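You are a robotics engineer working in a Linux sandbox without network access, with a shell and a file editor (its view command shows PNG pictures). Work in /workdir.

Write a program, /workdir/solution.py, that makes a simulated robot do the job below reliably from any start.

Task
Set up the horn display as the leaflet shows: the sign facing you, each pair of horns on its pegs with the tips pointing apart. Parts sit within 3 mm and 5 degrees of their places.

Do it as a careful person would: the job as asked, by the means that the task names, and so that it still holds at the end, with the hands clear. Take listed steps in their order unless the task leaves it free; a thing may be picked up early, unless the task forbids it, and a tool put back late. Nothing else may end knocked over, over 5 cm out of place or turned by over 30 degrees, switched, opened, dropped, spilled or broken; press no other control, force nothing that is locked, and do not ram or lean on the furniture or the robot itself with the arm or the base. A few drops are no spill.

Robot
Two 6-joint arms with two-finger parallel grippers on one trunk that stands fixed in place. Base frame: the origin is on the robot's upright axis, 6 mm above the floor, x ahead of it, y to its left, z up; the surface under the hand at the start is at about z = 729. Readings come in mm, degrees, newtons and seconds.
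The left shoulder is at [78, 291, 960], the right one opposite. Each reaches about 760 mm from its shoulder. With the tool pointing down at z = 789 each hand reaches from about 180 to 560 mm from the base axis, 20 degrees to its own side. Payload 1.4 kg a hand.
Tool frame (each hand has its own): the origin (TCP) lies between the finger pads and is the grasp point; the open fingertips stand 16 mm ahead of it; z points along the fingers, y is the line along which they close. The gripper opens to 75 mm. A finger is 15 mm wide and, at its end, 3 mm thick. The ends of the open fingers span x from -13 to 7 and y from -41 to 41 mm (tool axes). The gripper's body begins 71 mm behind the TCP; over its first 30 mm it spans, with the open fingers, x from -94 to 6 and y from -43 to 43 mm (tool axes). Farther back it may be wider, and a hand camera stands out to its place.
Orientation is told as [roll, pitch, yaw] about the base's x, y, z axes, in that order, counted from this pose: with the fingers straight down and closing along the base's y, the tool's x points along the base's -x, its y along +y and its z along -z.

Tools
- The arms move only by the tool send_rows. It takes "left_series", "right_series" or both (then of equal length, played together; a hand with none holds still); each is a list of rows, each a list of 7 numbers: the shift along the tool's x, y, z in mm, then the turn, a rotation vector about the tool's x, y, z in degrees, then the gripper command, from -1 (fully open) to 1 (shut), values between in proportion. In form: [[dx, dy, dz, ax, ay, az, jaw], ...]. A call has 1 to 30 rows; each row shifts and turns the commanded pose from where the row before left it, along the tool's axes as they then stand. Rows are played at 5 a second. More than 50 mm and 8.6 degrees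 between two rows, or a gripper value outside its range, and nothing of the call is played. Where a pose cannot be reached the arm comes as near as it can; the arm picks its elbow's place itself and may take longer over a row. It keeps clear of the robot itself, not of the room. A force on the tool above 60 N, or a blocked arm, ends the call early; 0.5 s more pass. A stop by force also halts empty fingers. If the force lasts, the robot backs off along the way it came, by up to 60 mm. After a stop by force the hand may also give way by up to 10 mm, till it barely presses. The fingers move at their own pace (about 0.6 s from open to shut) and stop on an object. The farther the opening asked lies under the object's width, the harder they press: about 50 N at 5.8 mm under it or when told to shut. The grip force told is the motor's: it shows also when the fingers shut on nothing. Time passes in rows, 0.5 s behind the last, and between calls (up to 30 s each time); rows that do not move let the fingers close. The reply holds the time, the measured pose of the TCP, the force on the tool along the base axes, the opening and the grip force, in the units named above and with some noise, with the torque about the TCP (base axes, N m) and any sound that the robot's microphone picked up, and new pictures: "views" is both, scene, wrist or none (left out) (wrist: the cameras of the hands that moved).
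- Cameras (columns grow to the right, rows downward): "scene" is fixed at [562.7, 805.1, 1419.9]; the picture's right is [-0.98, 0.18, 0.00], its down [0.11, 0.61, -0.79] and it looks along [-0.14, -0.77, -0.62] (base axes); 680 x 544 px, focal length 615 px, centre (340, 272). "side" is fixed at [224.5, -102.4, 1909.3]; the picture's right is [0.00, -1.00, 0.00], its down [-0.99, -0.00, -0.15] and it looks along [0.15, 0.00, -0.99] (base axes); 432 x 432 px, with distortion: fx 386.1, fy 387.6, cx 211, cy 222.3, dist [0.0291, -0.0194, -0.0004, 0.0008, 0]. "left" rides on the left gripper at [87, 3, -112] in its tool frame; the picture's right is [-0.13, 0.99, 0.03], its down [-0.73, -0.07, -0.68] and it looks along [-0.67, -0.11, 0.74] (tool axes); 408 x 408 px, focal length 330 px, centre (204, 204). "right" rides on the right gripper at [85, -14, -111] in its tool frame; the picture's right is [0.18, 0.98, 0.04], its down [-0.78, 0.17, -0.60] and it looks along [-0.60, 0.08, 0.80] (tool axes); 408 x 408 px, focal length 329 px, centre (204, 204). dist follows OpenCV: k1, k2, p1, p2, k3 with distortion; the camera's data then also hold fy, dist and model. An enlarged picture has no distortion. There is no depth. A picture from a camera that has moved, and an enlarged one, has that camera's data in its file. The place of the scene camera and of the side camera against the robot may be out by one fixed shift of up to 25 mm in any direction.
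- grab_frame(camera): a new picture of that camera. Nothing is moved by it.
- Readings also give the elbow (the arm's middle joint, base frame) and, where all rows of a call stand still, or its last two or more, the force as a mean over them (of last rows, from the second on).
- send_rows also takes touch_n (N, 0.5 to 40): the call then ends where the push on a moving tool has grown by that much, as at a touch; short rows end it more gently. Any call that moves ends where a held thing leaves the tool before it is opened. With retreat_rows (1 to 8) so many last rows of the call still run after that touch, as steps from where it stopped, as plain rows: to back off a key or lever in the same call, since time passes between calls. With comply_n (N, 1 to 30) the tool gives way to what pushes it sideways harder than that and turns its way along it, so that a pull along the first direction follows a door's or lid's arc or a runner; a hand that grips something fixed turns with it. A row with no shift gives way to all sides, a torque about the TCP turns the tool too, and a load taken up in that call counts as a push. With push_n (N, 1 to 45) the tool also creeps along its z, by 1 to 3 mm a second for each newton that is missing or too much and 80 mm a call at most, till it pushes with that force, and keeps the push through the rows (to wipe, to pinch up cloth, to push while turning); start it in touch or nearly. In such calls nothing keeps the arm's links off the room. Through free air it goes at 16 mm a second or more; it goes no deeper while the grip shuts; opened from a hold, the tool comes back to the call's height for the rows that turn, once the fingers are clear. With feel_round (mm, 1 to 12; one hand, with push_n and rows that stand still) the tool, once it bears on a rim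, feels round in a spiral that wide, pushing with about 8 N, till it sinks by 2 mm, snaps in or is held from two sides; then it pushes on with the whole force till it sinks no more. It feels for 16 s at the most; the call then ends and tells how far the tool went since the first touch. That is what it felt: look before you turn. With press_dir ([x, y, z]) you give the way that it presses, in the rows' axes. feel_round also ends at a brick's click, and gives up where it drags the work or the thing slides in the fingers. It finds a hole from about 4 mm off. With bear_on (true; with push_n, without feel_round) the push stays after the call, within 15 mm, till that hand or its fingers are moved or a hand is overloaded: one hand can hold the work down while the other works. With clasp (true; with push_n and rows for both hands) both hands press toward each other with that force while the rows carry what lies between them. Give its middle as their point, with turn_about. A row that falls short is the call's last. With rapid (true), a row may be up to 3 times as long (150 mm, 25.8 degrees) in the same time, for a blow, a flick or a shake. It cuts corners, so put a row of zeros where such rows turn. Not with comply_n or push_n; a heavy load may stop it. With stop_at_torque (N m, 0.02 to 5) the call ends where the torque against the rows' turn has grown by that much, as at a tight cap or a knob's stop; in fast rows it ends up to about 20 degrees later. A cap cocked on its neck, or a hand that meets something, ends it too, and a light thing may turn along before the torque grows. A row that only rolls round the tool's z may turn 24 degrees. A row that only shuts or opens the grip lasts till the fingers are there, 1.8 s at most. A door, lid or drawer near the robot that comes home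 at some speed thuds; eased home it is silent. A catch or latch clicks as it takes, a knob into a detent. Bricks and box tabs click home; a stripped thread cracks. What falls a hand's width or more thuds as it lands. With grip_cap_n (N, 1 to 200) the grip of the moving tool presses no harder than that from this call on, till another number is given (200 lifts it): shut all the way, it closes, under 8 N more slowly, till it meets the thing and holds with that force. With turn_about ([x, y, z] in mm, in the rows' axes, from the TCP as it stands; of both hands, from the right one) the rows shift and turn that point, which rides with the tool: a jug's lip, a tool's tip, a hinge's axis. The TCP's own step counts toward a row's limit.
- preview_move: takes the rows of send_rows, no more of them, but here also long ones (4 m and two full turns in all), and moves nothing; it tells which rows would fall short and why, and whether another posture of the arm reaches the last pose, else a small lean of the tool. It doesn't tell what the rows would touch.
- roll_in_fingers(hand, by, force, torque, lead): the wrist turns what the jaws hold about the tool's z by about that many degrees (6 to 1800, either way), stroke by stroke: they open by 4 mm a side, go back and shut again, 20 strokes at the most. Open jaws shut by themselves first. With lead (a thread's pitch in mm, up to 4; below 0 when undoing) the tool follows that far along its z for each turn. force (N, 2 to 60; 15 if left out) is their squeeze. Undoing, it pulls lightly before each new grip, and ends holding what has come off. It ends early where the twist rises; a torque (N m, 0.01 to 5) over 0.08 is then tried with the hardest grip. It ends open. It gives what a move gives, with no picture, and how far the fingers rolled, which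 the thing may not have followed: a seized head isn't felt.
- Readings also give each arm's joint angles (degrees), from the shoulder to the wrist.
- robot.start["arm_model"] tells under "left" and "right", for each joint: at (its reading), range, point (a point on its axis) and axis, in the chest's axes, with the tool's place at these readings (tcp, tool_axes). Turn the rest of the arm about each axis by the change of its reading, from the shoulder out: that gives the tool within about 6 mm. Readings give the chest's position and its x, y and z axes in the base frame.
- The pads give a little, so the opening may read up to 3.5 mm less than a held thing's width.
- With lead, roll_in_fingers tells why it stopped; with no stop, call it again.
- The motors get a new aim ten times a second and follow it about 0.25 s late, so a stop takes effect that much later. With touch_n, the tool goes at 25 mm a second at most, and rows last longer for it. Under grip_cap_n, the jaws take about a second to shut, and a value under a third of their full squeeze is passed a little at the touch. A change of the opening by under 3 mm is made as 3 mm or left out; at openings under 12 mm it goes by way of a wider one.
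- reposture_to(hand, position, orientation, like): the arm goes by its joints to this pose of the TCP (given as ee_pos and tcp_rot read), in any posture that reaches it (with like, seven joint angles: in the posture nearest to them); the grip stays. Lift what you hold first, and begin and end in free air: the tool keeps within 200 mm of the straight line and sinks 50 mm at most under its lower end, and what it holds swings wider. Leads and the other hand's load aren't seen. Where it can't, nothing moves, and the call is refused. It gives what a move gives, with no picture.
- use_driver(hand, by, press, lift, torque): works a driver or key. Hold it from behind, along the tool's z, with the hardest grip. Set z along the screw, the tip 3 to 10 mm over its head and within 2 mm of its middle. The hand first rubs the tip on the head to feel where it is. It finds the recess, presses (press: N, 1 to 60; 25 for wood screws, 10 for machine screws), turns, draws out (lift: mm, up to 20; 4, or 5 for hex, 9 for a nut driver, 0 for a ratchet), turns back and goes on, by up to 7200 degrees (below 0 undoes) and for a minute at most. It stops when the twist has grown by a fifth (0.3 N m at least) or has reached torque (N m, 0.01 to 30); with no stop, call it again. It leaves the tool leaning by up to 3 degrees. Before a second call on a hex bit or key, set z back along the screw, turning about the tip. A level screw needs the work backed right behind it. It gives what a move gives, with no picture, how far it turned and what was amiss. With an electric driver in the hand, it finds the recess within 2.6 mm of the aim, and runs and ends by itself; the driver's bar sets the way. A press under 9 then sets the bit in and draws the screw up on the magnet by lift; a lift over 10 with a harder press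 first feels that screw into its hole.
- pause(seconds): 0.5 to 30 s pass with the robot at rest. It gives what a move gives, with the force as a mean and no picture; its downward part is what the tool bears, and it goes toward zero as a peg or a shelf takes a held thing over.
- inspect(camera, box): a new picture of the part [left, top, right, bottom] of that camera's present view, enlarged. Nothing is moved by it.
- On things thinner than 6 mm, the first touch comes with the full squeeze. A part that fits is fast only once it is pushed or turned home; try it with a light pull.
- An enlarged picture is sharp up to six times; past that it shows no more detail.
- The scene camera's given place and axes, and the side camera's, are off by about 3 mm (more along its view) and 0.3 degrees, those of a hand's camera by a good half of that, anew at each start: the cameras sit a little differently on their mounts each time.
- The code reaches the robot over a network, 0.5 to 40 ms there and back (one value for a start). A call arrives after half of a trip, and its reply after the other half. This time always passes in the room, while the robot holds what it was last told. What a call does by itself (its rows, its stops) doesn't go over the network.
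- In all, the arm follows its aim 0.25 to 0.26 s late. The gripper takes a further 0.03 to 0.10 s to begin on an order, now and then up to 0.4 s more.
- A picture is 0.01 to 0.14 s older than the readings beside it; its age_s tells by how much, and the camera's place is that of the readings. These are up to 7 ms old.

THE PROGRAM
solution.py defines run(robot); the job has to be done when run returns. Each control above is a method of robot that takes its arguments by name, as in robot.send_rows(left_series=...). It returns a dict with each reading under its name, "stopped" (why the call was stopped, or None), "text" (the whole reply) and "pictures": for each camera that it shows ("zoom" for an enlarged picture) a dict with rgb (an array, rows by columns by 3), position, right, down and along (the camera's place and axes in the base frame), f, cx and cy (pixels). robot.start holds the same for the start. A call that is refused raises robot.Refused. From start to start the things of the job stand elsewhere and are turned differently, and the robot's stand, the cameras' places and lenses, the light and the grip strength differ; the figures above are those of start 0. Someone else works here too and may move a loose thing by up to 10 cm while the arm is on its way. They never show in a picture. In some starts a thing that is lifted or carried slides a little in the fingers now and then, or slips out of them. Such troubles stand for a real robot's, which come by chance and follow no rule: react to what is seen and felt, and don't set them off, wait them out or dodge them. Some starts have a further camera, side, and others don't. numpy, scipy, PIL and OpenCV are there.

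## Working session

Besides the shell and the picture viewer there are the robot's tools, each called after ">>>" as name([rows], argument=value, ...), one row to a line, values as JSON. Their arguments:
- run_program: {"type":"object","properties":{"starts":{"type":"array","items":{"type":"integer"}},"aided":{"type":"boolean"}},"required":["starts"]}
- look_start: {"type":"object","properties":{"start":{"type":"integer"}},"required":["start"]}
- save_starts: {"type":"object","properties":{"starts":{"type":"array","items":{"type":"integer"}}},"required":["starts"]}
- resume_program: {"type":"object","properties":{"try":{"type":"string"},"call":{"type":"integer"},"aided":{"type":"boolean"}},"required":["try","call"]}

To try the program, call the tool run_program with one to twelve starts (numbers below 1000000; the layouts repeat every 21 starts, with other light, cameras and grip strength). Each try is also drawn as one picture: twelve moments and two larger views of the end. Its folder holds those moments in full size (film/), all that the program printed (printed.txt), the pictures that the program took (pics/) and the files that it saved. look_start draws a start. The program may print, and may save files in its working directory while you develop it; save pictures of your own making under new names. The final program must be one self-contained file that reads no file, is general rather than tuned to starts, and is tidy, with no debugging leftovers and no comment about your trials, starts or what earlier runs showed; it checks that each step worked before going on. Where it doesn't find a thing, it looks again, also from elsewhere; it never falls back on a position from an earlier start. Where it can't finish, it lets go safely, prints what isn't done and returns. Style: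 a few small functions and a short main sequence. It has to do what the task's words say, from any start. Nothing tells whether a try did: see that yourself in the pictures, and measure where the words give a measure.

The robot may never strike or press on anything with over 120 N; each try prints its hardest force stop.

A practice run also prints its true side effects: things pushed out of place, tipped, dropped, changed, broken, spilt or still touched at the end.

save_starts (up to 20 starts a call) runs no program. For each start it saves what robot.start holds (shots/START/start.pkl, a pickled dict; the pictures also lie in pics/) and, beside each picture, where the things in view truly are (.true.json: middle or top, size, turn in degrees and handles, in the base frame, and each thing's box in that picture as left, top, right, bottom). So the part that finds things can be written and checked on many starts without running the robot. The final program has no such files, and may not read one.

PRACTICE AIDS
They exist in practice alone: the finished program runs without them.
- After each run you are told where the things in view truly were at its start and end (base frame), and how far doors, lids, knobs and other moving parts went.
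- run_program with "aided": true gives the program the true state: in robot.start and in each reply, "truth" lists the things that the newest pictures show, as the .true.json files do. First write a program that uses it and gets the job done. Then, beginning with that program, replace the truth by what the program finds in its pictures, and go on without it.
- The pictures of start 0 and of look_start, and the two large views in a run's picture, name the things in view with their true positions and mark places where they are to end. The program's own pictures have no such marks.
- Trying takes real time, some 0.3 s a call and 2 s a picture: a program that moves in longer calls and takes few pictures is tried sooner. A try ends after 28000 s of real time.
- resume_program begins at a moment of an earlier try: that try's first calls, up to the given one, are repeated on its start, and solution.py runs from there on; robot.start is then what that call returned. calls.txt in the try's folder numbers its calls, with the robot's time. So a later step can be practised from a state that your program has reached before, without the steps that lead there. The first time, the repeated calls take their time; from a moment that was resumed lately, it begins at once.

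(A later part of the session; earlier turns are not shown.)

```bash
cd /workdir && cat src/vision.py src/hand.py
```

```text
# ---------------------------------------------------------------- measuring in pictures
CONTRAST = np.array([[0.33, 0.33, 0.33], [1.0, -1.0, 0.0], [0.5, 0.5, -1.0]], np.float32).T


def slopes(rows):
    """How fast brightness and hue change along rows of pixels."""
    return norm(ndimage.gaussian_filter1d(np.log(rows + 25) @ CONTRAST, 0.9, axis=1, order=1))


def camera_pose(picture):
    u, _, v = np.linalg.svd(np.array([picture["right"], picture["down"], picture["along"]]).T)
    return pose(picture["position"], u @ v)


class View:
    """One picture, the frame of its camera, and the robot's parts that may hide things in it."""

    def __init__(self, picture, camera, screens=()):
        self.rgb, self.camera, self.screens = picture["rgb"], camera, list(screens)
        self.f, self.centre = picture["f"], np.array([picture["cx"], picture["cy"]]) - 0.5
        self.size = np.array(self.rgb.shape[1::-1])

    @property
    def eye(self):
        return self.camera.world[:3, 3]

    def grain(self):
        """The usual contrast between neighbouring pixels."""
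        return np.median(slopes(cv2.blur(self.rgb.astype(np.float32), (1, 5))[::5]))

    def project(self, points):
        v = apply(inv(self.camera.world), points)
        return v[..., :2] / np.maximum(v[..., 2:], 1e-3) * self.f + self.centre

    def rays(self, pixels):
        v = (np.asarray(pixels) - self.centre) / self.f
        return np.concatenate([v, np.ones_like(v[..., :1])], -1) @ self.camera.world[:3, :3].T

    def window(self, points):
        """The box round the points that is worth enlarging: six times at most, all without points."""
        low, high = 0 * self.size, self.size
        if points is not None:
            pixels = np.clip(self.project(points), 0, self.size)
            half = self.size * np.clip((np.ptp(pixels, axis=0) / self.size).max() + 0.06, 1 / 6, 1) / 2
            middle = np.clip((pixels.min(0) + pixels.max(0)) / 2, half, self.size - half)
            low, high = middle - half, middle + half
        return [round(float(edge)) for edge in (*low, *high)]

    def sees(self, points, things, own=None):
        """Which points lie in the picture with nothing before them."""
        pixels, eye = self.project(points), self.eye
        seen = ((pixels > 2) & (pixels < self.size - 3)).all(1)
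        for thing in self.screens + list(things):
            back = inv(thing.world)
            grow = -0.05 if thing is own else 2.0 if thing in self.screens else 0.3
            seen[seen] = ~thing.shape.hides(apply(back, eye), apply(back, points[seen]), grow)
        return seen

    def sample(self, pixels, image=None):
        flat = np.clip(pixels, -9, 9999).astype(np.float32).reshape(-1, 2)
        grid = np.resize(flat, (len(flat) // 1000 + 1, 1000, 2))
        image = self.rgb if image is None else image
        out = cv2.remap(image, grid, None, cv2.INTER_LINEAR, borderMode=cv2.BORDER_REPLICATE)
        return out.reshape((-1,) + image.shape[2:])[:len(flat)].reshape(pixels.shape[:-1] + image.shape[2:])


def edge_peaks(view, pixels, normals, per_mm, reach, keep=5):
    """Offsets and strengths (0 to 1) of the clearest edges along each normal."""
    stride = max(1.0, reach / 40)
    offsets = np.arange(-int(reach / stride) - 3, int(reach / stride) + 4) * stride
    along = normals[:, ::-1] * [1, -1] * np.clip(0.6 * per_mm, 1, 2)[:, None]
    taps = pixels[:, None] + offsets[:, None] * normals[:, None]
    slope = slopes(sum(view.sample(taps + along[:, None] * d).astype(np.float32) for d in range(-2, 3)) / 5)
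    before, mid, after = slope[:, 1:-3], slope[:, 2:-2], slope[:, 3:-1]
    peak = np.where((mid > before) & (mid >= after), mid, 0)
    place = offsets[2:-2] + stride * 0.5 * (after - before) / np.maximum(2 * mid - before - after, 1e-6)
    peak[peak < 0.4 * ndimage.maximum_filter1d(peak, 7, axis=1)] = 0
    best = np.argsort(-peak, 1)[:, :keep]
    peak = np.take_along_axis(peak, best, 1) ** 2
    noise = max(0.006, 3 * view.grain) ** 2
    return np.where(peak > 0, np.take_along_axis(place, best, 1), 0), peak / (peak + noise)


def edge_terms(view, thing, scene, free, wide, slack):
    """For the thing's visible edge points: how they shift with the free frames, edges nearby, and how plain they should be."""
    W, C = thing.world, view.camera.world
    eye = apply(inv(W), view.eye)
    local = thing.shape.outline(eye)
    plain = np.pad(thing.shape.plainness(eye), (0, len(local) - len(thing.shape.edges)), constant_values=1)
    points = apply(W, local[:, :3])
    seen = view.sees(points, scene if thing in scene else [thing, *scene], thing)
    seen &= norm(np.cross(unit(points - view.eye), local[:, 3:] @ W[:3, :3].T)) > 0.2
    if not seen.any():
        return None
    points = points[seen]
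    pixels = view.project(points)
    normals = unit(view.project(points + 0.1 * local[seen, 3:] @ W[:3, :3].T) - pixels)[:, ::-1] * [1, -1]
    per_mm = view.f / ((points - view.eye) @ C[:3, 2])
    pull = np.column_stack([normals, -(normals * (pixels - view.centre)).sum(1) / view.f])
    pull = per_mm[:, None] * pull @ C[:3, :3].T
    columns = []
    for frame, sigma in free.items():
        F = frame.world
        force = pull @ F[:3, :3] * (thing.rides_on(frame) - view.camera.rides_on(frame))
        columns.append(np.hstack([force, np.radians(np.cross(apply(inv(F), points), force))]) * sigma)
    J = np.hstack(columns)
    reach = min(5 + wide * np.percentile(norm(J), 90), 120)
    noise = np.hypot(0.5, max(thing.shape.rough, slack) * per_mm)
    return (J, *edge_peaks(view, pixels, normals, per_mm, reach), noise), plain[seen] / (plain[seen].sum() + 25)


def best_guess(J, places, strengths, noise, guesses, moved, widths):
    """Draw each guess to the nearest edges; returns the best, how firm it is, and how well each point then fits."""
    J, places, strengths, noise = (a.astype(np.float32) for a in (J, places.T, strengths.T, noise))
    for width in widths:
        spread = 1.5 * noise + np.float32(width) * norm(J)
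        miss = (places[:, None] - guesses.astype(np.float32) @ J.T) / spread
        match = strengths[:, None] * np.exp(-0.5 * np.minimum(miss * miss, 30))
        total = match.sum(0) + 1e-9
        weight = total / (total + 0.3) / spread ** 2 / 2
        aim = (match * places[:, None]).sum(0) / total
        firmness = J.T * weight[:, None] @ J
        guesses = np.linalg.solve(firmness + np.eye(J.shape[1]), ((weight * aim) @ J - moved)[..., None])[..., 0]
    met = match.max(0)
    best = np.argmax(met.sum(1) - ((guesses + moved) ** 2).sum(1))
    return guesses[best], firmness[best], met[best]


def wide_guess(terms, tries, random):
    guesses = random.normal(size=(tries, terms[0].shape[1])) * (np.arange(tries) > 0)[:, None]
    return best_guess(*terms, guesses, 0, (0.5, 0.3, 0.2, 0.1, 0.05, 0.02, 0))


def guess_in_turn(groups, tries, random):
    """Match one thing in one picture after the other, each within the room that the earlier ones leave."""
    size = groups[0][0].shape[1]
    mean, room = np.zeros(size), np.eye(size)
    for J, places, *others in sorted(groups, key=lambda group: -len(group[0]) * random.uniform(1, 3)):
        guess, firmness, met = wide_guess((J @ room, places - (J @ mean)[:, None], *others), tries, random)
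        if met.sum() > 0.35 * len(met) + 3:
            gains, ways = np.linalg.eigh(firmness)
            mean, room = mean + room @ guess, room @ ways / np.sqrt(1 + abs(gains) / 20)
    return mean


def fit(views, things, free, scene=(), tries=24, slack=0.0):
    """Move the free frames, each within about its six sigmas, till the things' edges meet the pictures'.

    Returns for each thing the share of its edges that were met, with every view counting, and how many points were seen.
    """
    start, random = {frame: frame.T for frame in free}, np.random.default_rng(0)
    moved = np.zeros(6 * len(free))
    for wide, widths in ((2.5, (0.04, 0.02, 0)), (0.3, (0.04, 0.02, 0.01, 0)), (0, (0, 0, 0))):
        found = [(i, *seen) for view in views for i, thing in enumerate(things)
                 if (seen := edge_terms(view, thing, scene, free, wide, slack))]
        if not found:
            return np.zeros((len(things), 2))
        owners, groups, weights = zip(*found)
        terms, guesses = [np.concatenate(column) for column in zip(*groups)], [0 * moved]
        if wide > 1:
            guesses = [wide_guess(terms, tries, random)[0]]
            guesses += [guess_in_turn(groups, tries, random) for _ in range(3 * (len(free) > 1 < tries))]
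        guess, _, met = best_guess(*terms, np.array(guesses), moved, widths)
        moved += guess
        for (frame, sigma), change in zip(free.items(), moved.reshape(-1, 6)):
            frame.T = start[frame] @ step(change * sigma)
    owners, weights = np.repeat(owners, list(map(len, weights))), np.concatenate(weights)
    hits, total, count = (np.bincount(owners, values, len(things)) for values in (met * weights, weights, None))
    return np.column_stack([hits / np.maximum(total, 1e-9), count])


def loose(mm, degrees):
    return np.array([mm] * 3 + [degrees] * 3, float)



# ---------------------------------------------------------------- searching in pictures
def edge_maps(view, scene, level, spread):
    """For eight directions of an edge: how much more clearly than usual one runs near each pixel.

    Pixels where the level is hidden by the scene tell nothing, nor does the picture's rim.
    """
    image = cv2.GaussianBlur(np.log(view.rgb + np.float32(25)) @ CONTRAST, (0, 0), 0.9)
    dy, dx = np.gradient(image, axis=(0, 1))
    xx, xy, yy = (np.einsum("ijk,ijk->ij", a, b) for a, b in ((dx, dx), (dx, dy), (dy, dy)))
    power, angle = xx + yy, np.arctan2(2 * xy, xx - yy)
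    strength = power / (power + 7 * np.exp(cv2.blur(np.log(power + 2e-6), (41, 41))))
    strength *= power > 0.6 * cv2.dilate(power, np.ones((3, 3)))
    pixels = np.stack(np.meshgrid(*(np.arange(3, size, 6) for size in view.size)), -1)
    rays = view.rays(pixels.reshape(-1, 2))
    depths = (level - view.eye[2]) / np.minimum(rays[:, 2], -0.05)
    free = view.sees(view.eye + rays * depths[:, None], scene) & (depths < 3.5 * view.f)
    free = cv2.resize(free.reshape(pixels.shape[:2]).astype(np.float32), tuple(view.size))
    free[[0, -1]] = free[:, [0, -1]] = 0
    wide = int(np.clip(round(spread * view.f / np.median(depths)), 1, 12))
    maps = []
    for direction in np.arange(8, dtype=np.float32) * np.float32(np.pi / 4):
        near = strength * np.maximum(np.cos(angle - direction), 0) ** 3
        near = cv2.blur(cv2.dilate(near, np.ones((wide | 1,) * 2)), (wide + 1 | 1,) * 2)
        maps.append((120 * free * (near - cv2.blur(near, (10 * wide + 11,) * 2))).astype(np.int8))
    return np.array(maps), free > 0.5


def score_tile(view, maps, free, shape, stances, spots):
    """For each stance at each of some close spots: how much of its outline meets edges, and is in sight."""
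    T = inv(view.camera.world) @ pose(spots.mean(0)) @ stances
    local = shape.sketches[np.argmax(unit(inv(T)[:, :3, 3] - shape.middle) @ SPHERE.T, 1)]
    points = apply(T, local[..., :3])
    across = np.cross(points, local[..., 3:] @ np.swapaxes(T[:, :3, :3], 1, 2))
    direction = np.round(np.arctan2(across[..., 1], across[..., 0]) * 8 / np.pi).astype(np.int32) % 8
    shifts = ((spots - spots.mean(0)) @ view.camera.world[:3, :3]).astype(np.float32)
    x, y, z = (points[..., i, None].astype(np.float32) + shifts[:, i] for i in range(3))
    gain = np.float32(view.f) / np.maximum(z, 1)
    column, row = (np.clip(v * gain + np.float32(c + 0.5), 0, int(n) - 1).astype(np.int32)
                   for v, c, n in zip((x, y), view.centre, view.size))
    pixels = row * free.shape[1] + column
    hits = maps.take(direction[..., None] * free.size + pixels).sum(1, dtype=np.int16) / 120
    return np.array([hits, free.take(pixels).sum(1, dtype=np.int16)]) / pixels.shape[1]


def search(views, shape, stances, tiles, scene=(), spread=4.0, most=8, variants=1):
    """Poses at which the pictures seem to show the shape, the likeliest first."""
    height = apply(stances, [shape.middle])[:, 0, 2].mean() + 8
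    totals = np.zeros((len(tiles), 2, len(stances), tiles.shape[1]), np.float16)
    for view in views:
        maps, free = edge_maps(view, scene, tiles[..., 2].mean() + height, spread)
        in_sight = view.sample(view.project(tiles + height * Z), free.view(np.uint8)).mean(1) > 0.15
        for i in np.flatnonzero(in_sight | (len(views) == 1)):
            totals[i] += score_tile(view, maps, free, shape, stances, tiles[i])
    found = []
    vacant = clearance(np.insert(tiles + 11 * Z, 3, 8, 2)[:, :, None], scene, 1.0) > 0
    for spots, (met, seen), allowed in zip(tiles, totals, vacant):
        scores = met / (seen + 2) * allowed
        for i in np.argsort(-scores.max(1))[:variants]:
            found.append((scores[i].max(), pose(spots[scores[i].argmax()]) @ stances[i]))
    return [T for _, T in sorted(found, key=lambda pair: -pair[0])[:most]]


def tiling(frame, x, y, pitch):
    """Spots so far apart over a rectangle in a frame, in square tiles of nine by nine."""
    side = 9 * pitch
    axes = [(a + b) / 2 + (np.arange(n) - (n - 1) / 2) * side for a, b in (x, y) for n in [int((b - a) / side) + 1]]
    spots = box(*axes, [0])[:, None] + pitch * box(range(-4, 5), range(-4, 5), [0])
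    return apply(frame, spots)


def spun(stances, headings):
    """Each stance turned about the vertical to each heading."""
    return (turn(np.outer(headings, Z))[:, None] @ np.reshape(stances, (-1, 4, 4))).reshape(-1, 4, 4)

# ---------------------------------------------------------------- the robot's own body
# Levels of a finger along the tool's z: its back edge (x), its inner and its outer face (y).
FINGER = np.array([(13.7, -4.2, 0, 2.9), (0, -19.2, 0.6, 5.3), (-15, -31.6, 1.3, 8.3), (-34, -48.2, 2.3, 16.7),
                   (-44, -68, 2.8, 22), (-54, -94, 3.3, 26), (-72, -94, 3.5, 27)], float)
FINGER_FRONT, FULL_OPEN = 6.5, 75.0
LIMBS = {1: Shape([box((-40, 40), (-42, 42), (0, 300))]), 2: Shape([box((-30, 280), (-42, 42), (20, 95))]),
         3: Shape([box((-35, 100), (-40, 40), (-108, 30))])}
LIMB_BALLS = {1: [(0, 0, z, 55) for z in (150, 210, 270)], 2: [(x, 0, 58, 52) for x in (45, 95, 145, 195, 245)],
              3: [(0, 0, -74, 46), (70, 0, -74, 46), (60, 0, -25, 46)]}
LIMB_BALL_COUNT, UPPER_ARM_GIRTH = sum(map(len, LIMB_BALLS.values())), 57.0
CAMERA_BODY, CAMERA_BRACKET = Shape([box((-13, 13), (-13, 13), (-24, -3))]), box((-14, 66), (-10, 10), (-126, -116))


@functools.lru_cache(maxsize=None)
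def hand_shape(opening):
    blocks, edges = [box((-94, 9), (-46, 46), (-92, -62)), box((-74, -14), (-28, 28), (-200, -90))], []
    for side in (-1, 1):
        levels = [box((back, FINGER_FRONT), side * (opening / 2 + np.array(faces)), [z]) for z, back, *faces in FINGER]
        blocks += [np.vstack(pair) for pair in zip(levels, levels[1:])]
        edges += [line(a[i], b[i], 2) for a, b in zip(levels[:3], levels[1:]) for i in (0, 3)]
        edges += [line(*levels[0][pair], 2) for pair in ([0, 2], [2, 3])]
    return Shape(blocks + [CAMERA_BRACKET], np.vstack(edges), rough=0.3)


def hand_balls(lens):
    """Balls that fill the shut hand: centre, radius, and the way each goes as the jaws open."""
    balls = [(x, y, -81, 19, 0) for x in (-79, -56, -32, -9) for y in (-27, 0, 27)]
    balls += [(-44, 0, z, 36, 0) for z in (-110, -140)] + [(*lens + (6, 0, -7), 22, 0)]
    balls += [(x, lens[1] / 2, -120, 12, 0) for x in (0, 20, 40, 60)]
    for z in (14.4, 9, 3, -4, -12, -21, -32, -44, -57):
        back, inner, outer = (np.interp(-z, -FINGER[:, 0], column) for column in FINGER.T[1:])
        radius = (outer - inner) / 2 + 0.01 * (16 - z)
        for x in np.linspace(back + radius - 2, FINGER_FRONT - radius, int((9 - back) / (4 + radius)) + 1):
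            balls += [(x, side * (inner + radius), z, radius, side) for side in (-1, 1)]
    return np.array(balls, float)


def carried(T, balls):
    """Balls (centre, radius) carried by one pose or by each of many."""
    centres = apply(T, balls[..., :3])
    return np.concatenate([centres, np.broadcast_to(balls[..., 3:4], centres.shape[:-1] + (1,))], -1)


def clearance(balls, obstacles, far=30.0):
    """The least gap, up to far, between each group of balls and the obstacles."""
    flat = balls.reshape(-1, 4).astype(np.float32)
    centres, radii = flat[:, :3].copy(), flat[:, 3].copy()
    squares, gaps = (centres * centres).sum(1), np.full(len(flat), float(far))
    for obstacle in obstacles:
        W, shape = obstacle.world, obstacle.shape
        middle = apply(W, shape.middle).astype(np.float32)
        rough = np.sqrt(abs(squares - centres @ (2 * middle) + middle @ middle)) - radii - float(shape.radius)
        near = np.flatnonzero(rough < far)
        for part in np.array_split(near, len(near) // 4000 + 1) if len(near) else ():
            fine = shape.distance(apply(inv(W), centres[part])) - radii[part]
            gaps[part] = np.minimum(gaps[part], np.maximum(rough[part], fine))
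    return gaps.reshape(balls.shape[:-1]).min(-1)
```

```bash
cd /workdir && cat src/arm.py src/cell.py
```

```text
# ---------------------------------------------------------------- one arm
# How far an arm may differ from its readings: joint zeros, sag, the tool's seat, the shoulder's seat.
FLAW_SIZES = np.array([[0.7, 0.7, 0.7, 3, 3, 3], [0, 0.04, 0.08, 0.25, 0.3, 0],
                       [1.5, 1.5, 1.5, 0.25, 0.25, 0.25], [2, 2, 2, 0.3, 0.3, 0.3]])
SOFTNESS = np.array([1, 1, 1, 9, 9, 9])
HOME = np.array([0.0, 5, 13, -18, 0, 0])
HOME_LEVERS = (frames("left", HOME + np.eye(6))[-1] - frames("left", HOME)[-1])[:, :3, 3]


def shifting(q, shift):
    """The joint turns that shift the tool a little without turning it; a stretched arm manages only a part."""
    a, cos, sin = np.moveaxis(np.radians(q), -1, 0), np.cos, np.sin
    pitch, bend = a[1] + a[2] + a[3], a[2] + np.arctan2(LINKS[3, 0], LINKS[3, 2])
    lean, length, lever = a[1] + 0.49 * bend, 516 * cos(bend / 2), 258 * sin(bend / 2)
    swing = (shift[1] * cos(a[0]) - shift[0] * sin(a[0])) / np.maximum(20 + length * sin(lean) - 74 * sin(pitch), 10)
    roll = -swing * cos(pitch) / np.maximum(cos(a[4]), 0.02)
    tip = roll * sin(a[4])
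    out = shift[0] * cos(a[0]) + shift[1] * sin(a[0]) + 74 * tip * cos(pitch)
    up = shift[2] - 74 * tip * sin(pitch)
    nod = (out * cos(lean) - up * sin(lean)) / np.maximum(length, 60)
    fold = -(out * sin(lean) + up * cos(lean)) / np.maximum(lever, 2)
    turns = np.degrees(np.stack([swing, nod - 0.49 * fold, fold, tip - nod - 0.51 * fold, swing * sin(pitch), roll], -1))
    return turns / np.maximum(abs(turns).max(-1, keepdims=True) / 8, 1)


def joint_errors(q, flaws):
    """By how much the joints differ from their readings, which are right for the tool's place at home."""
    a = np.radians(q)
    pitch = a[..., 1:4].sum(-1)
    wrist = -np.sin(pitch) * (1 + 0.7 * np.cos(a[..., 4]))
    elbow = wrist + 5.5 * np.cos(a[..., 1] + a[..., 2] - 0.25)
    loads = [0 * pitch, elbow + 9 * np.sin(a[..., 1]), elbow, wrist, -0.75 * np.sin(a[..., 4]) * np.cos(pitch), 0 * pitch]
    return flaws[0] + flaws[1] * np.stack(loads, -1) + shifting(q, -flaws[0] @ HOME_LEVERS)


def shoulder_error(hand, flaws):
    return pose(SHOULDER[hand]) @ step(flaws[3]) @ pose(-SHOULDER[hand])


def true_frames(hand, q, flaws):
    seat = shoulder_error(hand, flaws)
    *links, tool = (seat @ T for T in frames(hand, q + joint_errors(q, flaws)))
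    return links + [tool @ step(flaws[2])]


class Trouble(Exception):
    """A step did not work out."""


class Arm:
    """An arm with its readings, its measured flaws, its camera and what it holds."""

    def __init__(self, robot, hand):
        self.robot, self.hand, self.held, self.jaw = robot, hand, None, FULL_OPEN
        self.flaws, self.bias, self.held_width, self.doubts = np.zeros((4, 6)), np.eye(4), 0.0, 0
        self.read(robot.start)
        self.aim = self.sensed
        self.mount = self.told_mount = inv(self.sensed) @ camera_pose(robot.start["pictures"][hand])
        self.hand_balls = hand_balls(self.mount[:3, 3])
        self.rest = np.array([20.0 if hand == "left" else -20.0, -18, 8, -5, 0, 0])

    def read(self, reply):
        turned = Rotation.from_euler("xyz", reply[self.hand + "_tcp_rot"], degrees=True).as_matrix()
        self.posture, self.opening = joints_of(self.hand, reply), reply[self.hand + "_grip_width"]
        self.sense(pose(reply[self.hand + "_ee_pos"], turned @ DOWN))

    def sense(self, sensed):
        """Renew the tool's frame from a reading of its pose."""
        self.sensed = sensed
        self.modelled = self.corrected(sensed, self.posture, self.flaws)
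        self.tool = Frame(self.modelled @ self.bias, hand_shape(round(self.opening)))
        if self.held:
            self.held.parent = self.tool

    def locate(self, T):
        """Take it that the tool truly has this pose, and errs alike nearby."""
        self.bias = step(offset(self.modelled, T))
        self.sense(self.sensed)

    def corrected(self, sensed, q, flaws):
        return sensed @ inv(frames(self.hand, q)[-1]) @ true_frames(self.hand, q, flaws)[-1]

    def reach(self, T):
        """The joint readings at which the tool truly has these poses, and the room to the limits."""
        true, room = solve_arm(self.hand, inv(shoulder_error(self.hand, self.flaws)) @ T
                               @ inv(step(self.flaws[2]) @ self.bias))
        q = true - self.flaws[0]
        for _ in range(5):
            q = true - joint_errors(q, self.flaws)
        return q, np.minimum(room, np.minimum(q - LOW, HIGH - q).min(-1))

    def tool_at(self, q):
        return true_frames(self.hand, q, self.flaws)[-1] @ self.bias

    def hand_parts(self, T=None, opening=FULL_OPEN):
        """The hand and its camera, where they are now or at another pose."""
        tool = self.tool if T is None else Frame(T, hand_shape(round(min(opening, FULL_OPEN))))
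        return [tool, Frame(self.mount, CAMERA_BODY, tool)]

    def parts(self, q=None, opening=FULL_OPEN):
        """The arm's bodies, where they are now or in another posture."""
        links = true_frames(self.hand, self.posture if q is None else q, self.flaws)
        return self.hand_parts(None if q is None else links[-1], opening) + [Frame(links[j], shape) for j, shape in LIMBS.items()]

    def rest_toward(self, point):
        """Let the arm rest, from now on, with its camera on a point."""
        x, y, _ = point - SHOULDER[self.hand]
        self.rest = np.array([np.clip(np.degrees(np.arctan2(y, x)), -40, 40), -17, 14, -6, 0, 0])

    def opened(self, opening):
        return self.hand_balls[:, :4] + np.multiply.outer(opening / 2, np.outer(self.hand_balls[:, 4], (0, 1, 0, 0)))

    def balls(self, q, opening, load=None):
        """Balls that fill the arm and its load in each posture."""
        links = true_frames(self.hand, q, self.flaws)
        tool = links[-1] @ self.bias
        groups = [carried(links[j], np.array(balls, float)) for j, balls in LIMB_BALLS.items()]
        groups += [carried(tool, self.opened(np.minimum(opening, FULL_OPEN)))]
        return np.concatenate(groups + ([carried(tool @ load.T, load.shape.balls)] if load else []), -2)

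    def gaps(self, q, balls, obstacles, far=30.0):
        """How far each of the arm's balls is from the obstacles and, beyond the wrist, from the upper arm."""
        local = apply(inv(frames(self.hand, q)[1]), balls[..., :3])
        own = norm(local - np.clip(local, 0, LINKS[2])) - balls[..., 3] - UPPER_ARM_GIRTH
        own[..., :LIMB_BALL_COUNT] = far
        return np.minimum(own, clearance(balls[..., None, :], obstacles, far))

    @property
    def lag(self):
        """How far the tool stands off its command."""
        return self.sensed[:3, 3] - self.aim[:3, 3]

    def drift(self, point):
        """How far a point on the tool skids sideways for each mm that it is pressed down on a smooth face."""
        moved = frames(self.hand, self.posture + np.eye(6))[-1] - frames(self.hand, self.posture)[-1]
        levers = apply(moved @ inv(self.tool.T), [point])[:, 0]
        give = SOFTNESS * levers[:, 2] @ levers
        return give / give[2] - Z

    def send(self, steps, jaw=None, **options):
        """Play steps of the tool, while the jaws go evenly to another opening if one is given."""
        before, self.jaw = self.jaw, self.jaw if jaw is None else min(jaw, FULL_OPEN)
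        rows = np.column_stack([steps, 1 - 2 * np.linspace(before, self.jaw, len(steps) + 1)[1:] / FULL_OPEN]).tolist()
        for first in range(0, len(rows), 30):
            reply = self.robot.send_rows(**{self.hand + "_series": rows[first:first + 30]}, **options)
            self.read(reply)
            self.aim = functools.reduce(np.matmul, step(steps[first:first + 30]), self.aim)
            if reply["stopped"] or "out of reach" in reply["text"]:
                self.aim = self.sensed
                log('STOP', reply["stopped"], reply["text"][-400:])
                raise Trouble(f"the {self.hand} arm was stopped ({reply['stopped'] or 'out of reach'})")

    def follow(self, postures, paces):
        """Go through closely spaced postures, at so many mm a row."""
        poses = frames(self.hand, postures)[-1]
        moves = offset(poses[:-1], poses[1:])
        rows = np.max([norm(moves[:, :3]) / paces[1:], norm(moves[:, 3:]) / np.minimum(paces[1:] / 3, 7.6),
                       abs(np.diff(postures, axis=0)).max(1) / 11], 0)
        clock = np.concatenate([[0], np.cumsum(rows + 1e-6)])
        ticks = np.linspace(0, clock[-1], int(clock[-1]) + 2)
        poses = frames(self.hand, np.column_stack([np.interp(ticks, clock, q) for q in postures.T]))[-1]
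        poses = poses @ step(np.linspace(offset(poses[0], self.aim), 0, len(poses)))
        self.send(offset(poses[:-1], poses[1:]))

    def slide(self, T, pace=15.0, **options):
        """Go straight to a pose nearby, at so many mm a row."""
        here, there = frames(self.hand, self.reach(np.array([self.tool.T, T]))[0])[-1]
        move = offset(here, there)
        rows = int(max(norm(move[:3]) / pace, norm(move[3:]) / min(pace / 3, 8))) + 1
        poses = between(here, there, np.linspace(0, 1, rows + 1))
        self.send(offset(poses[:-1], poses[1:]), **options)

    def trace(self, poses):
        """Go through close poses, one in each row."""
        poses = frames(self.hand, self.reach(np.concatenate([[self.tool.T], poses]))[0])[-1]
        self.send(offset(poses[:-1], poses[1:]))

    def set_jaw(self, opening, **options):
        self.send(np.zeros((1, 6)), opening, **options)

# ---------------------------------------------------------------- the workplace
class Cell:
    """The robot and all that is known about its surroundings."""

    def __init__(self, robot):
        self.robot, self.random = robot, np.random.default_rng(1)
        self.arms = [Arm(robot, hand) for hand in SHOULDER]
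        self.cameras = {name: camera_pose(picture) for name, picture in robot.start["pictures"].items()
                        if name not in SHOULDER}
        stand = Shape([box((-300, 171), (-445, 445), (770, 870)), box((-300, 122), (-400, 400), (0, 912)),
                       box((-160, 45), (-70, 70), (0, 2000))])
        self.fixtures = [Frame(np.eye(4), stand)]
        self.unknown = [Frame(np.eye(4), Shape([box((0, 1200), (-1200, 1200), (0, 925)),
                                                box((640, 1200), (-1200, 1200), (0, 1010))]))]
        self.things, self.mounted, self.base, self.mat, self.scale = [], [], None, None, 1.0
        self.bare_spots, self.mishaps, self.last_grips, self.nudges = np.zeros((0, 3)), [], {}, 0

    def other(self, arm):
        return self.arms[arm is self.arms[0]]

    def nearer_arm(self, point):
        return min(self.arms, key=lambda arm: norm(point - SHOULDER[arm.hand]))

    def shape(self, kind):
        return kit_shape(kind, round(self.scale, 4))

    def grounded(self, points):
        """The points let down onto the bench, the mat, the base or a mounted shelf."""
        spots = points.reshape(-1, 3) * [1, 1, 0] + (self.mat.world[2, 3] - MAT_THICK * self.scale) * Z
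        for top in [self.mat] + [thing for thing in self.mounted if thing.kind in ("base", "shelf")]:
            spots[top.shape.distance(apply(inv(top.world), spots) * [1, 1, 0] - Z) < 0, 2] = top.world[2, 3]
        return spots.reshape(points.shape)

    def others(self, thing):
        return [other for other in self.things if other is not thing]

    def loose(self, kind):
        return [thing for thing in self.things if thing.kind == kind and thing not in self.mounted]

    def obstacles(self, thing=None):
        return self.others(thing) + self.fixtures + self.unknown

    def blank_view(self, source):
        """What an arm's camera, or a fixed one of this name, would now have before it."""
        fixed = source in self.cameras
        camera = Frame(self.cameras[source]) if fixed else Frame(source.mount, parent=source.tool)
        return View(self.robot.start["pictures"][source if fixed else source.hand], camera,
                    [part for arm in self.arms for part in arm.parts() if arm is not source or part.shape is not CAMERA_BODY])

    def view(self, source, points=None):
        """A new picture, enlarged round the points if there are any."""
        fixed, window = source in self.cameras, self.blank_view(source).window(points)
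        picture = self.robot.inspect(camera=source if fixed else source.hand, box=window)["pictures"]["zoom"]
        if not fixed:
            source.sense(camera_pose(picture) @ inv(source.told_mount))
        blank = self.blank_view(source)
        return View(picture, blank.camera, blank.screens)


def overhang(points):
    """A cost for points, in the base's frame, that are near the bench's front edge or beyond it."""
    return np.clip((-165 - points[..., 0]) / 30, 0, 2.5)


class Router:
    """Finds a way between two postures that keeps the arm and its load clear of everything."""

    LEVERS = np.array([9, 9, 7, 5, 4, 4])

    def __init__(self, cell, arm, goal):
        self.cell, self.arm, self.random, self.ends, self.daring = cell, arm, cell.random, np.array([arm.posture, goal]), 0.0
        self.obstacles = cell.obstacles(arm.held) + cell.other(arm).parts()
        self.end_balls = arm.balls(self.ends, arm.opening, arm.held)
        self.end_gaps = arm.gaps(self.ends, self.end_balls, self.obstacles)
        if self.end_gaps[1].min() < -6:
            raise Trouble("there is no room for the arm")

    def leg(self, a, b):
        """Closely spaced postures from a to b, their gaps, and how many in a row are wide enough."""
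        postures = np.linspace(a, b, int(norm((b - a) * self.LEVERS) / 14) + 3)
        balls = self.arm.balls(postures, self.arm.opening, self.arm.held)
        gaps = self.arm.gaps(postures, balls, self.obstacles)
        floor = np.minimum(self.end_gaps - 1 - 4 * self.daring ** 2, 1 - 2 * self.daring)[:, None]
        needed = np.minimum((floor + (0.08 - 0.06 * self.daring) * norm(balls - self.end_balls[:, None])).min(0), 18)
        return postures, gaps.min(1), np.append((gaps >= needed).all(1), False).argmin()

    def is_free(self, a, b):
        postures, _, free = self.leg(a, b)
        return free == len(postures)

    def branch(self, path):
        """The path with one more free leg, mostly upward and toward the shoulder."""
        T = self.arm.tool_at(path[-1])
        ways = [Z, Z, -T[:3, 2], unit(SHOULDER[self.arm.hand] - T[:3, 3])]
        shift = unit(self.random.random(4) ** 2 @ ways + self.random.normal(0, 0.15, 3)) * self.random.uniform(30, 200)
        q, room = self.arm.reach(pose(shift) @ T)
        if room < 2 or self.random.random() < 0.25:
            q = path[-1] + self.random.random(6) * (self.arm.rest - path[-1]) + self.random.normal(0, 10, 6)
        postures, _, free = self.leg(path[-1], np.clip(q, LOW + 2, HIGH - 2))
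        return path + [postures[free - 1]] if free > 2 else path

    def find(self):
        """Grow ways from both ends till they meet; the margins narrow if that takes long."""
        trees = [[[end]] for end in self.ends]
        for attempt in range(900):
            tree, facing, self.daring = trees[attempt % 2], trees[1 - attempt % 2], np.clip(attempt / 500 - 0.6, 0, 1)
            if attempt:
                tree.append(self.branch(tree[int(len(tree) * self.random.random() ** 2)]))
            nearest = min(facing, key=lambda path: norm((path[-1] - tree[-1][-1]) * self.LEVERS))
            for path in (nearest, facing[-1]):
                if self.is_free(tree[-1][-1], path[-1]):
                    return self.shortened((tree[-1] + path[::-1])[::-1 if attempt % 2 else 1])
        raise Trouble("no free way was found for the arm")

    def shortened(self, stops):
        if len(stops) < 3:
            return stops
        to = next(i for i in range(len(stops) - 1, 0, -1) if i == 1 or self.is_free(stops[0], stops[i]))
        return stops[:1] + self.shortened(stops[to:])

    def hazard(self, a, b):
        """How much harm a load would do or come to if it fell on a leg: more so high up, near things and over the bench's edge."""
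        (postures, gaps, free), base, load = self.leg(a, b), self.cell.base, self.arm.held
        middles = apply(inv(base.T) @ self.arm.tool_at(postures) @ load.T, [load.shape.middle])[:, 0]
        falls, aside = np.maximum(middles[:, 2] - 30, 0), base.shape.distance(middles * [1, 1, 0])
        risks = 0.5 + (falls / 55) ** 2 + 5 / (1 + np.exp(aside / 20)) + (22 / np.maximum(gaps, 6)) ** 2 + 3 * overhang(middles)
        return risks.mean() * norm((b - a) * self.LEVERS) + 1e5 * (free < len(postures))

    def lowered(self, stops):
        """The way, bent bit by bit to lessen its hazard."""
        stops = [q for a, b in zip(stops, stops[1:])
                 for q in np.linspace(a, b, int(norm((b - a) * self.LEVERS) / 160) + 2, False)] + stops[-1:]
        hazards = [self.hazard(a, b) for a, b in zip(stops, stops[1:])]
        for i in self.random.integers(1, len(stops) - 1, 50 * len(stops)):
            before, here, after = stops[i - 1:i + 2]
            blend = here + self.random.random() ** 2 * ((before + after) / 2 - here)
            q, room = self.arm.reach(pose(self.random.normal(-12 * Z, 32) * self.random.random()) @ self.arm.tool_at(blend))
            trial = [self.hazard(before, q), self.hazard(q, after)] if room > 3 else [np.inf]
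            if sum(trial) < min(sum(hazards[i - 1:i + 1]), 1e5):
                stops[i], hazards[i - 1:i + 1] = q, trial
        return stops


def travel(cell, arm, goal, short=0):
    """Take the arm to a posture, or so many steps short of it, slowly where it is near things."""
    if abs(goal - arm.posture).max() > 0.7:
        router, fastest = Router(cell, arm, goal), 46
        stops = router.find()
        if arm.held and abs(goal - arm.posture).max() > 12:
            stops, fastest = router.lowered(stops), 24 if arm.held.kind == "horn" else fastest
        postures, gaps = map(np.concatenate, zip(*(router.leg(a, b)[:2] for a, b in zip(stops, stops[1:]))))
        paces, end = np.clip(1.6 * ndimage.minimum_filter1d(gaps, 5), 14, fastest), len(postures) - short
        if end > 1:
            arm.follow(postures[:end], paces[:end])


def rest(cell, arm, *coming):
    """Take the arm to its resting posture, swung outward if the other arm is in the way or is coming there."""
    other, swings = cell.other(arm), np.sign(SHOULDER[arm.hand][1]) * np.arange(0, 91, 15)
    postures = arm.rest + np.outer(swings, np.eye(6)[0])
    balls = other.balls(np.array([other.posture, *coming]), other.opening, other.held)
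    travel(cell, arm, max(postures, key=lambda q: clearance(balls, arm.parts(q), 15).min()))
    if not arm.held and arm.jaw < FULL_OPEN:
        arm.set_jaw(FULL_OPEN)


def rest_both(cell):
    for arm in sorted(cell.arms, key=lambda arm: -norm(arm.posture - arm.rest)):
        with contextlib.suppress(Trouble):
            rest(cell, arm)


def advance(cell, arm, T, short=0):
    """Take the tool to a pose; the other arm, unless it holds something, first makes room."""
    goal, other = arm.reach(T)[0], cell.other(arm)
    if not other.held:
        rest(cell, other, goal)
    travel(cell, arm, goal, short)


def face(cell, arm, points, distance, earlier=(), facing=Z, stretched=False):
    """Turn the arm's camera on the points, otherwise than in earlier views; tells whether it could."""
    centre, count, random = points.mean(0), 16000 if stretched else 4000, cell.random
    R = rot(random.uniform(-70, 70, (count, 3)) * [1, 1, 0]) @ rot(np.outer(random.uniform(0, 360, count), Z)) @ DOWN
    farther = 1 + 0.8 * random.random(count) ** 2
    aims = apply(arm.mount, np.outer(distance * farther, unit([0, -0.2, 1])))
    T = pose(centre, R) @ pose(-aims)
    postures, room = arm.reach(T)
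    cameras = T @ arm.mount
    sights, novelty = unit(cameras[:, :3, 3] - centre), np.full(count, 2.0)
    for view in earlier:
        novelty = np.minimum(novelty, np.minimum(2 * norm(sights - unit(view.eye - centre)), 1)
                             + np.minimum(norm(cameras[:, :3, 0] - view.camera.world[:3, 0]), 1))
    merit = 0.5 * novelty + np.minimum(sights @ facing, 0.8) - 0.6 * farther - norm(postures - arm.posture) / 900
    fine = (room > 1) & (postures[:, 2] < LOW[2] + 10) if stretched else room > 6
    order = np.flatnonzero(fine)[np.argsort(-merit[fine])][:400]
    obstacles = cell.obstacles(arm.held) + cell.other(arm).parts()
    if len(order):
        balls = arm.balls(postures[order], arm.opening, arm.held)
        room = clearance(balls, cell.other(arm).parts(), 80) - 50 * bool(cell.other(arm).held)
        order = order[np.minimum(room, arm.gaps(postures[order], balls, obstacles).min(1)) > 22][:30]
    view = cell.blank_view(arm)
    for i in order:
        tool = Frame(T[i], arm.tool.shape)
        view.camera.parent, view.screens = tool, [tool] + obstacles[-5:]
        merit[i] += view.sees(points, cell.things).mean()
    if len(order):
        travel(cell, arm, postures[order[merit[order].argmax()]])
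    return len(order) > 0
```

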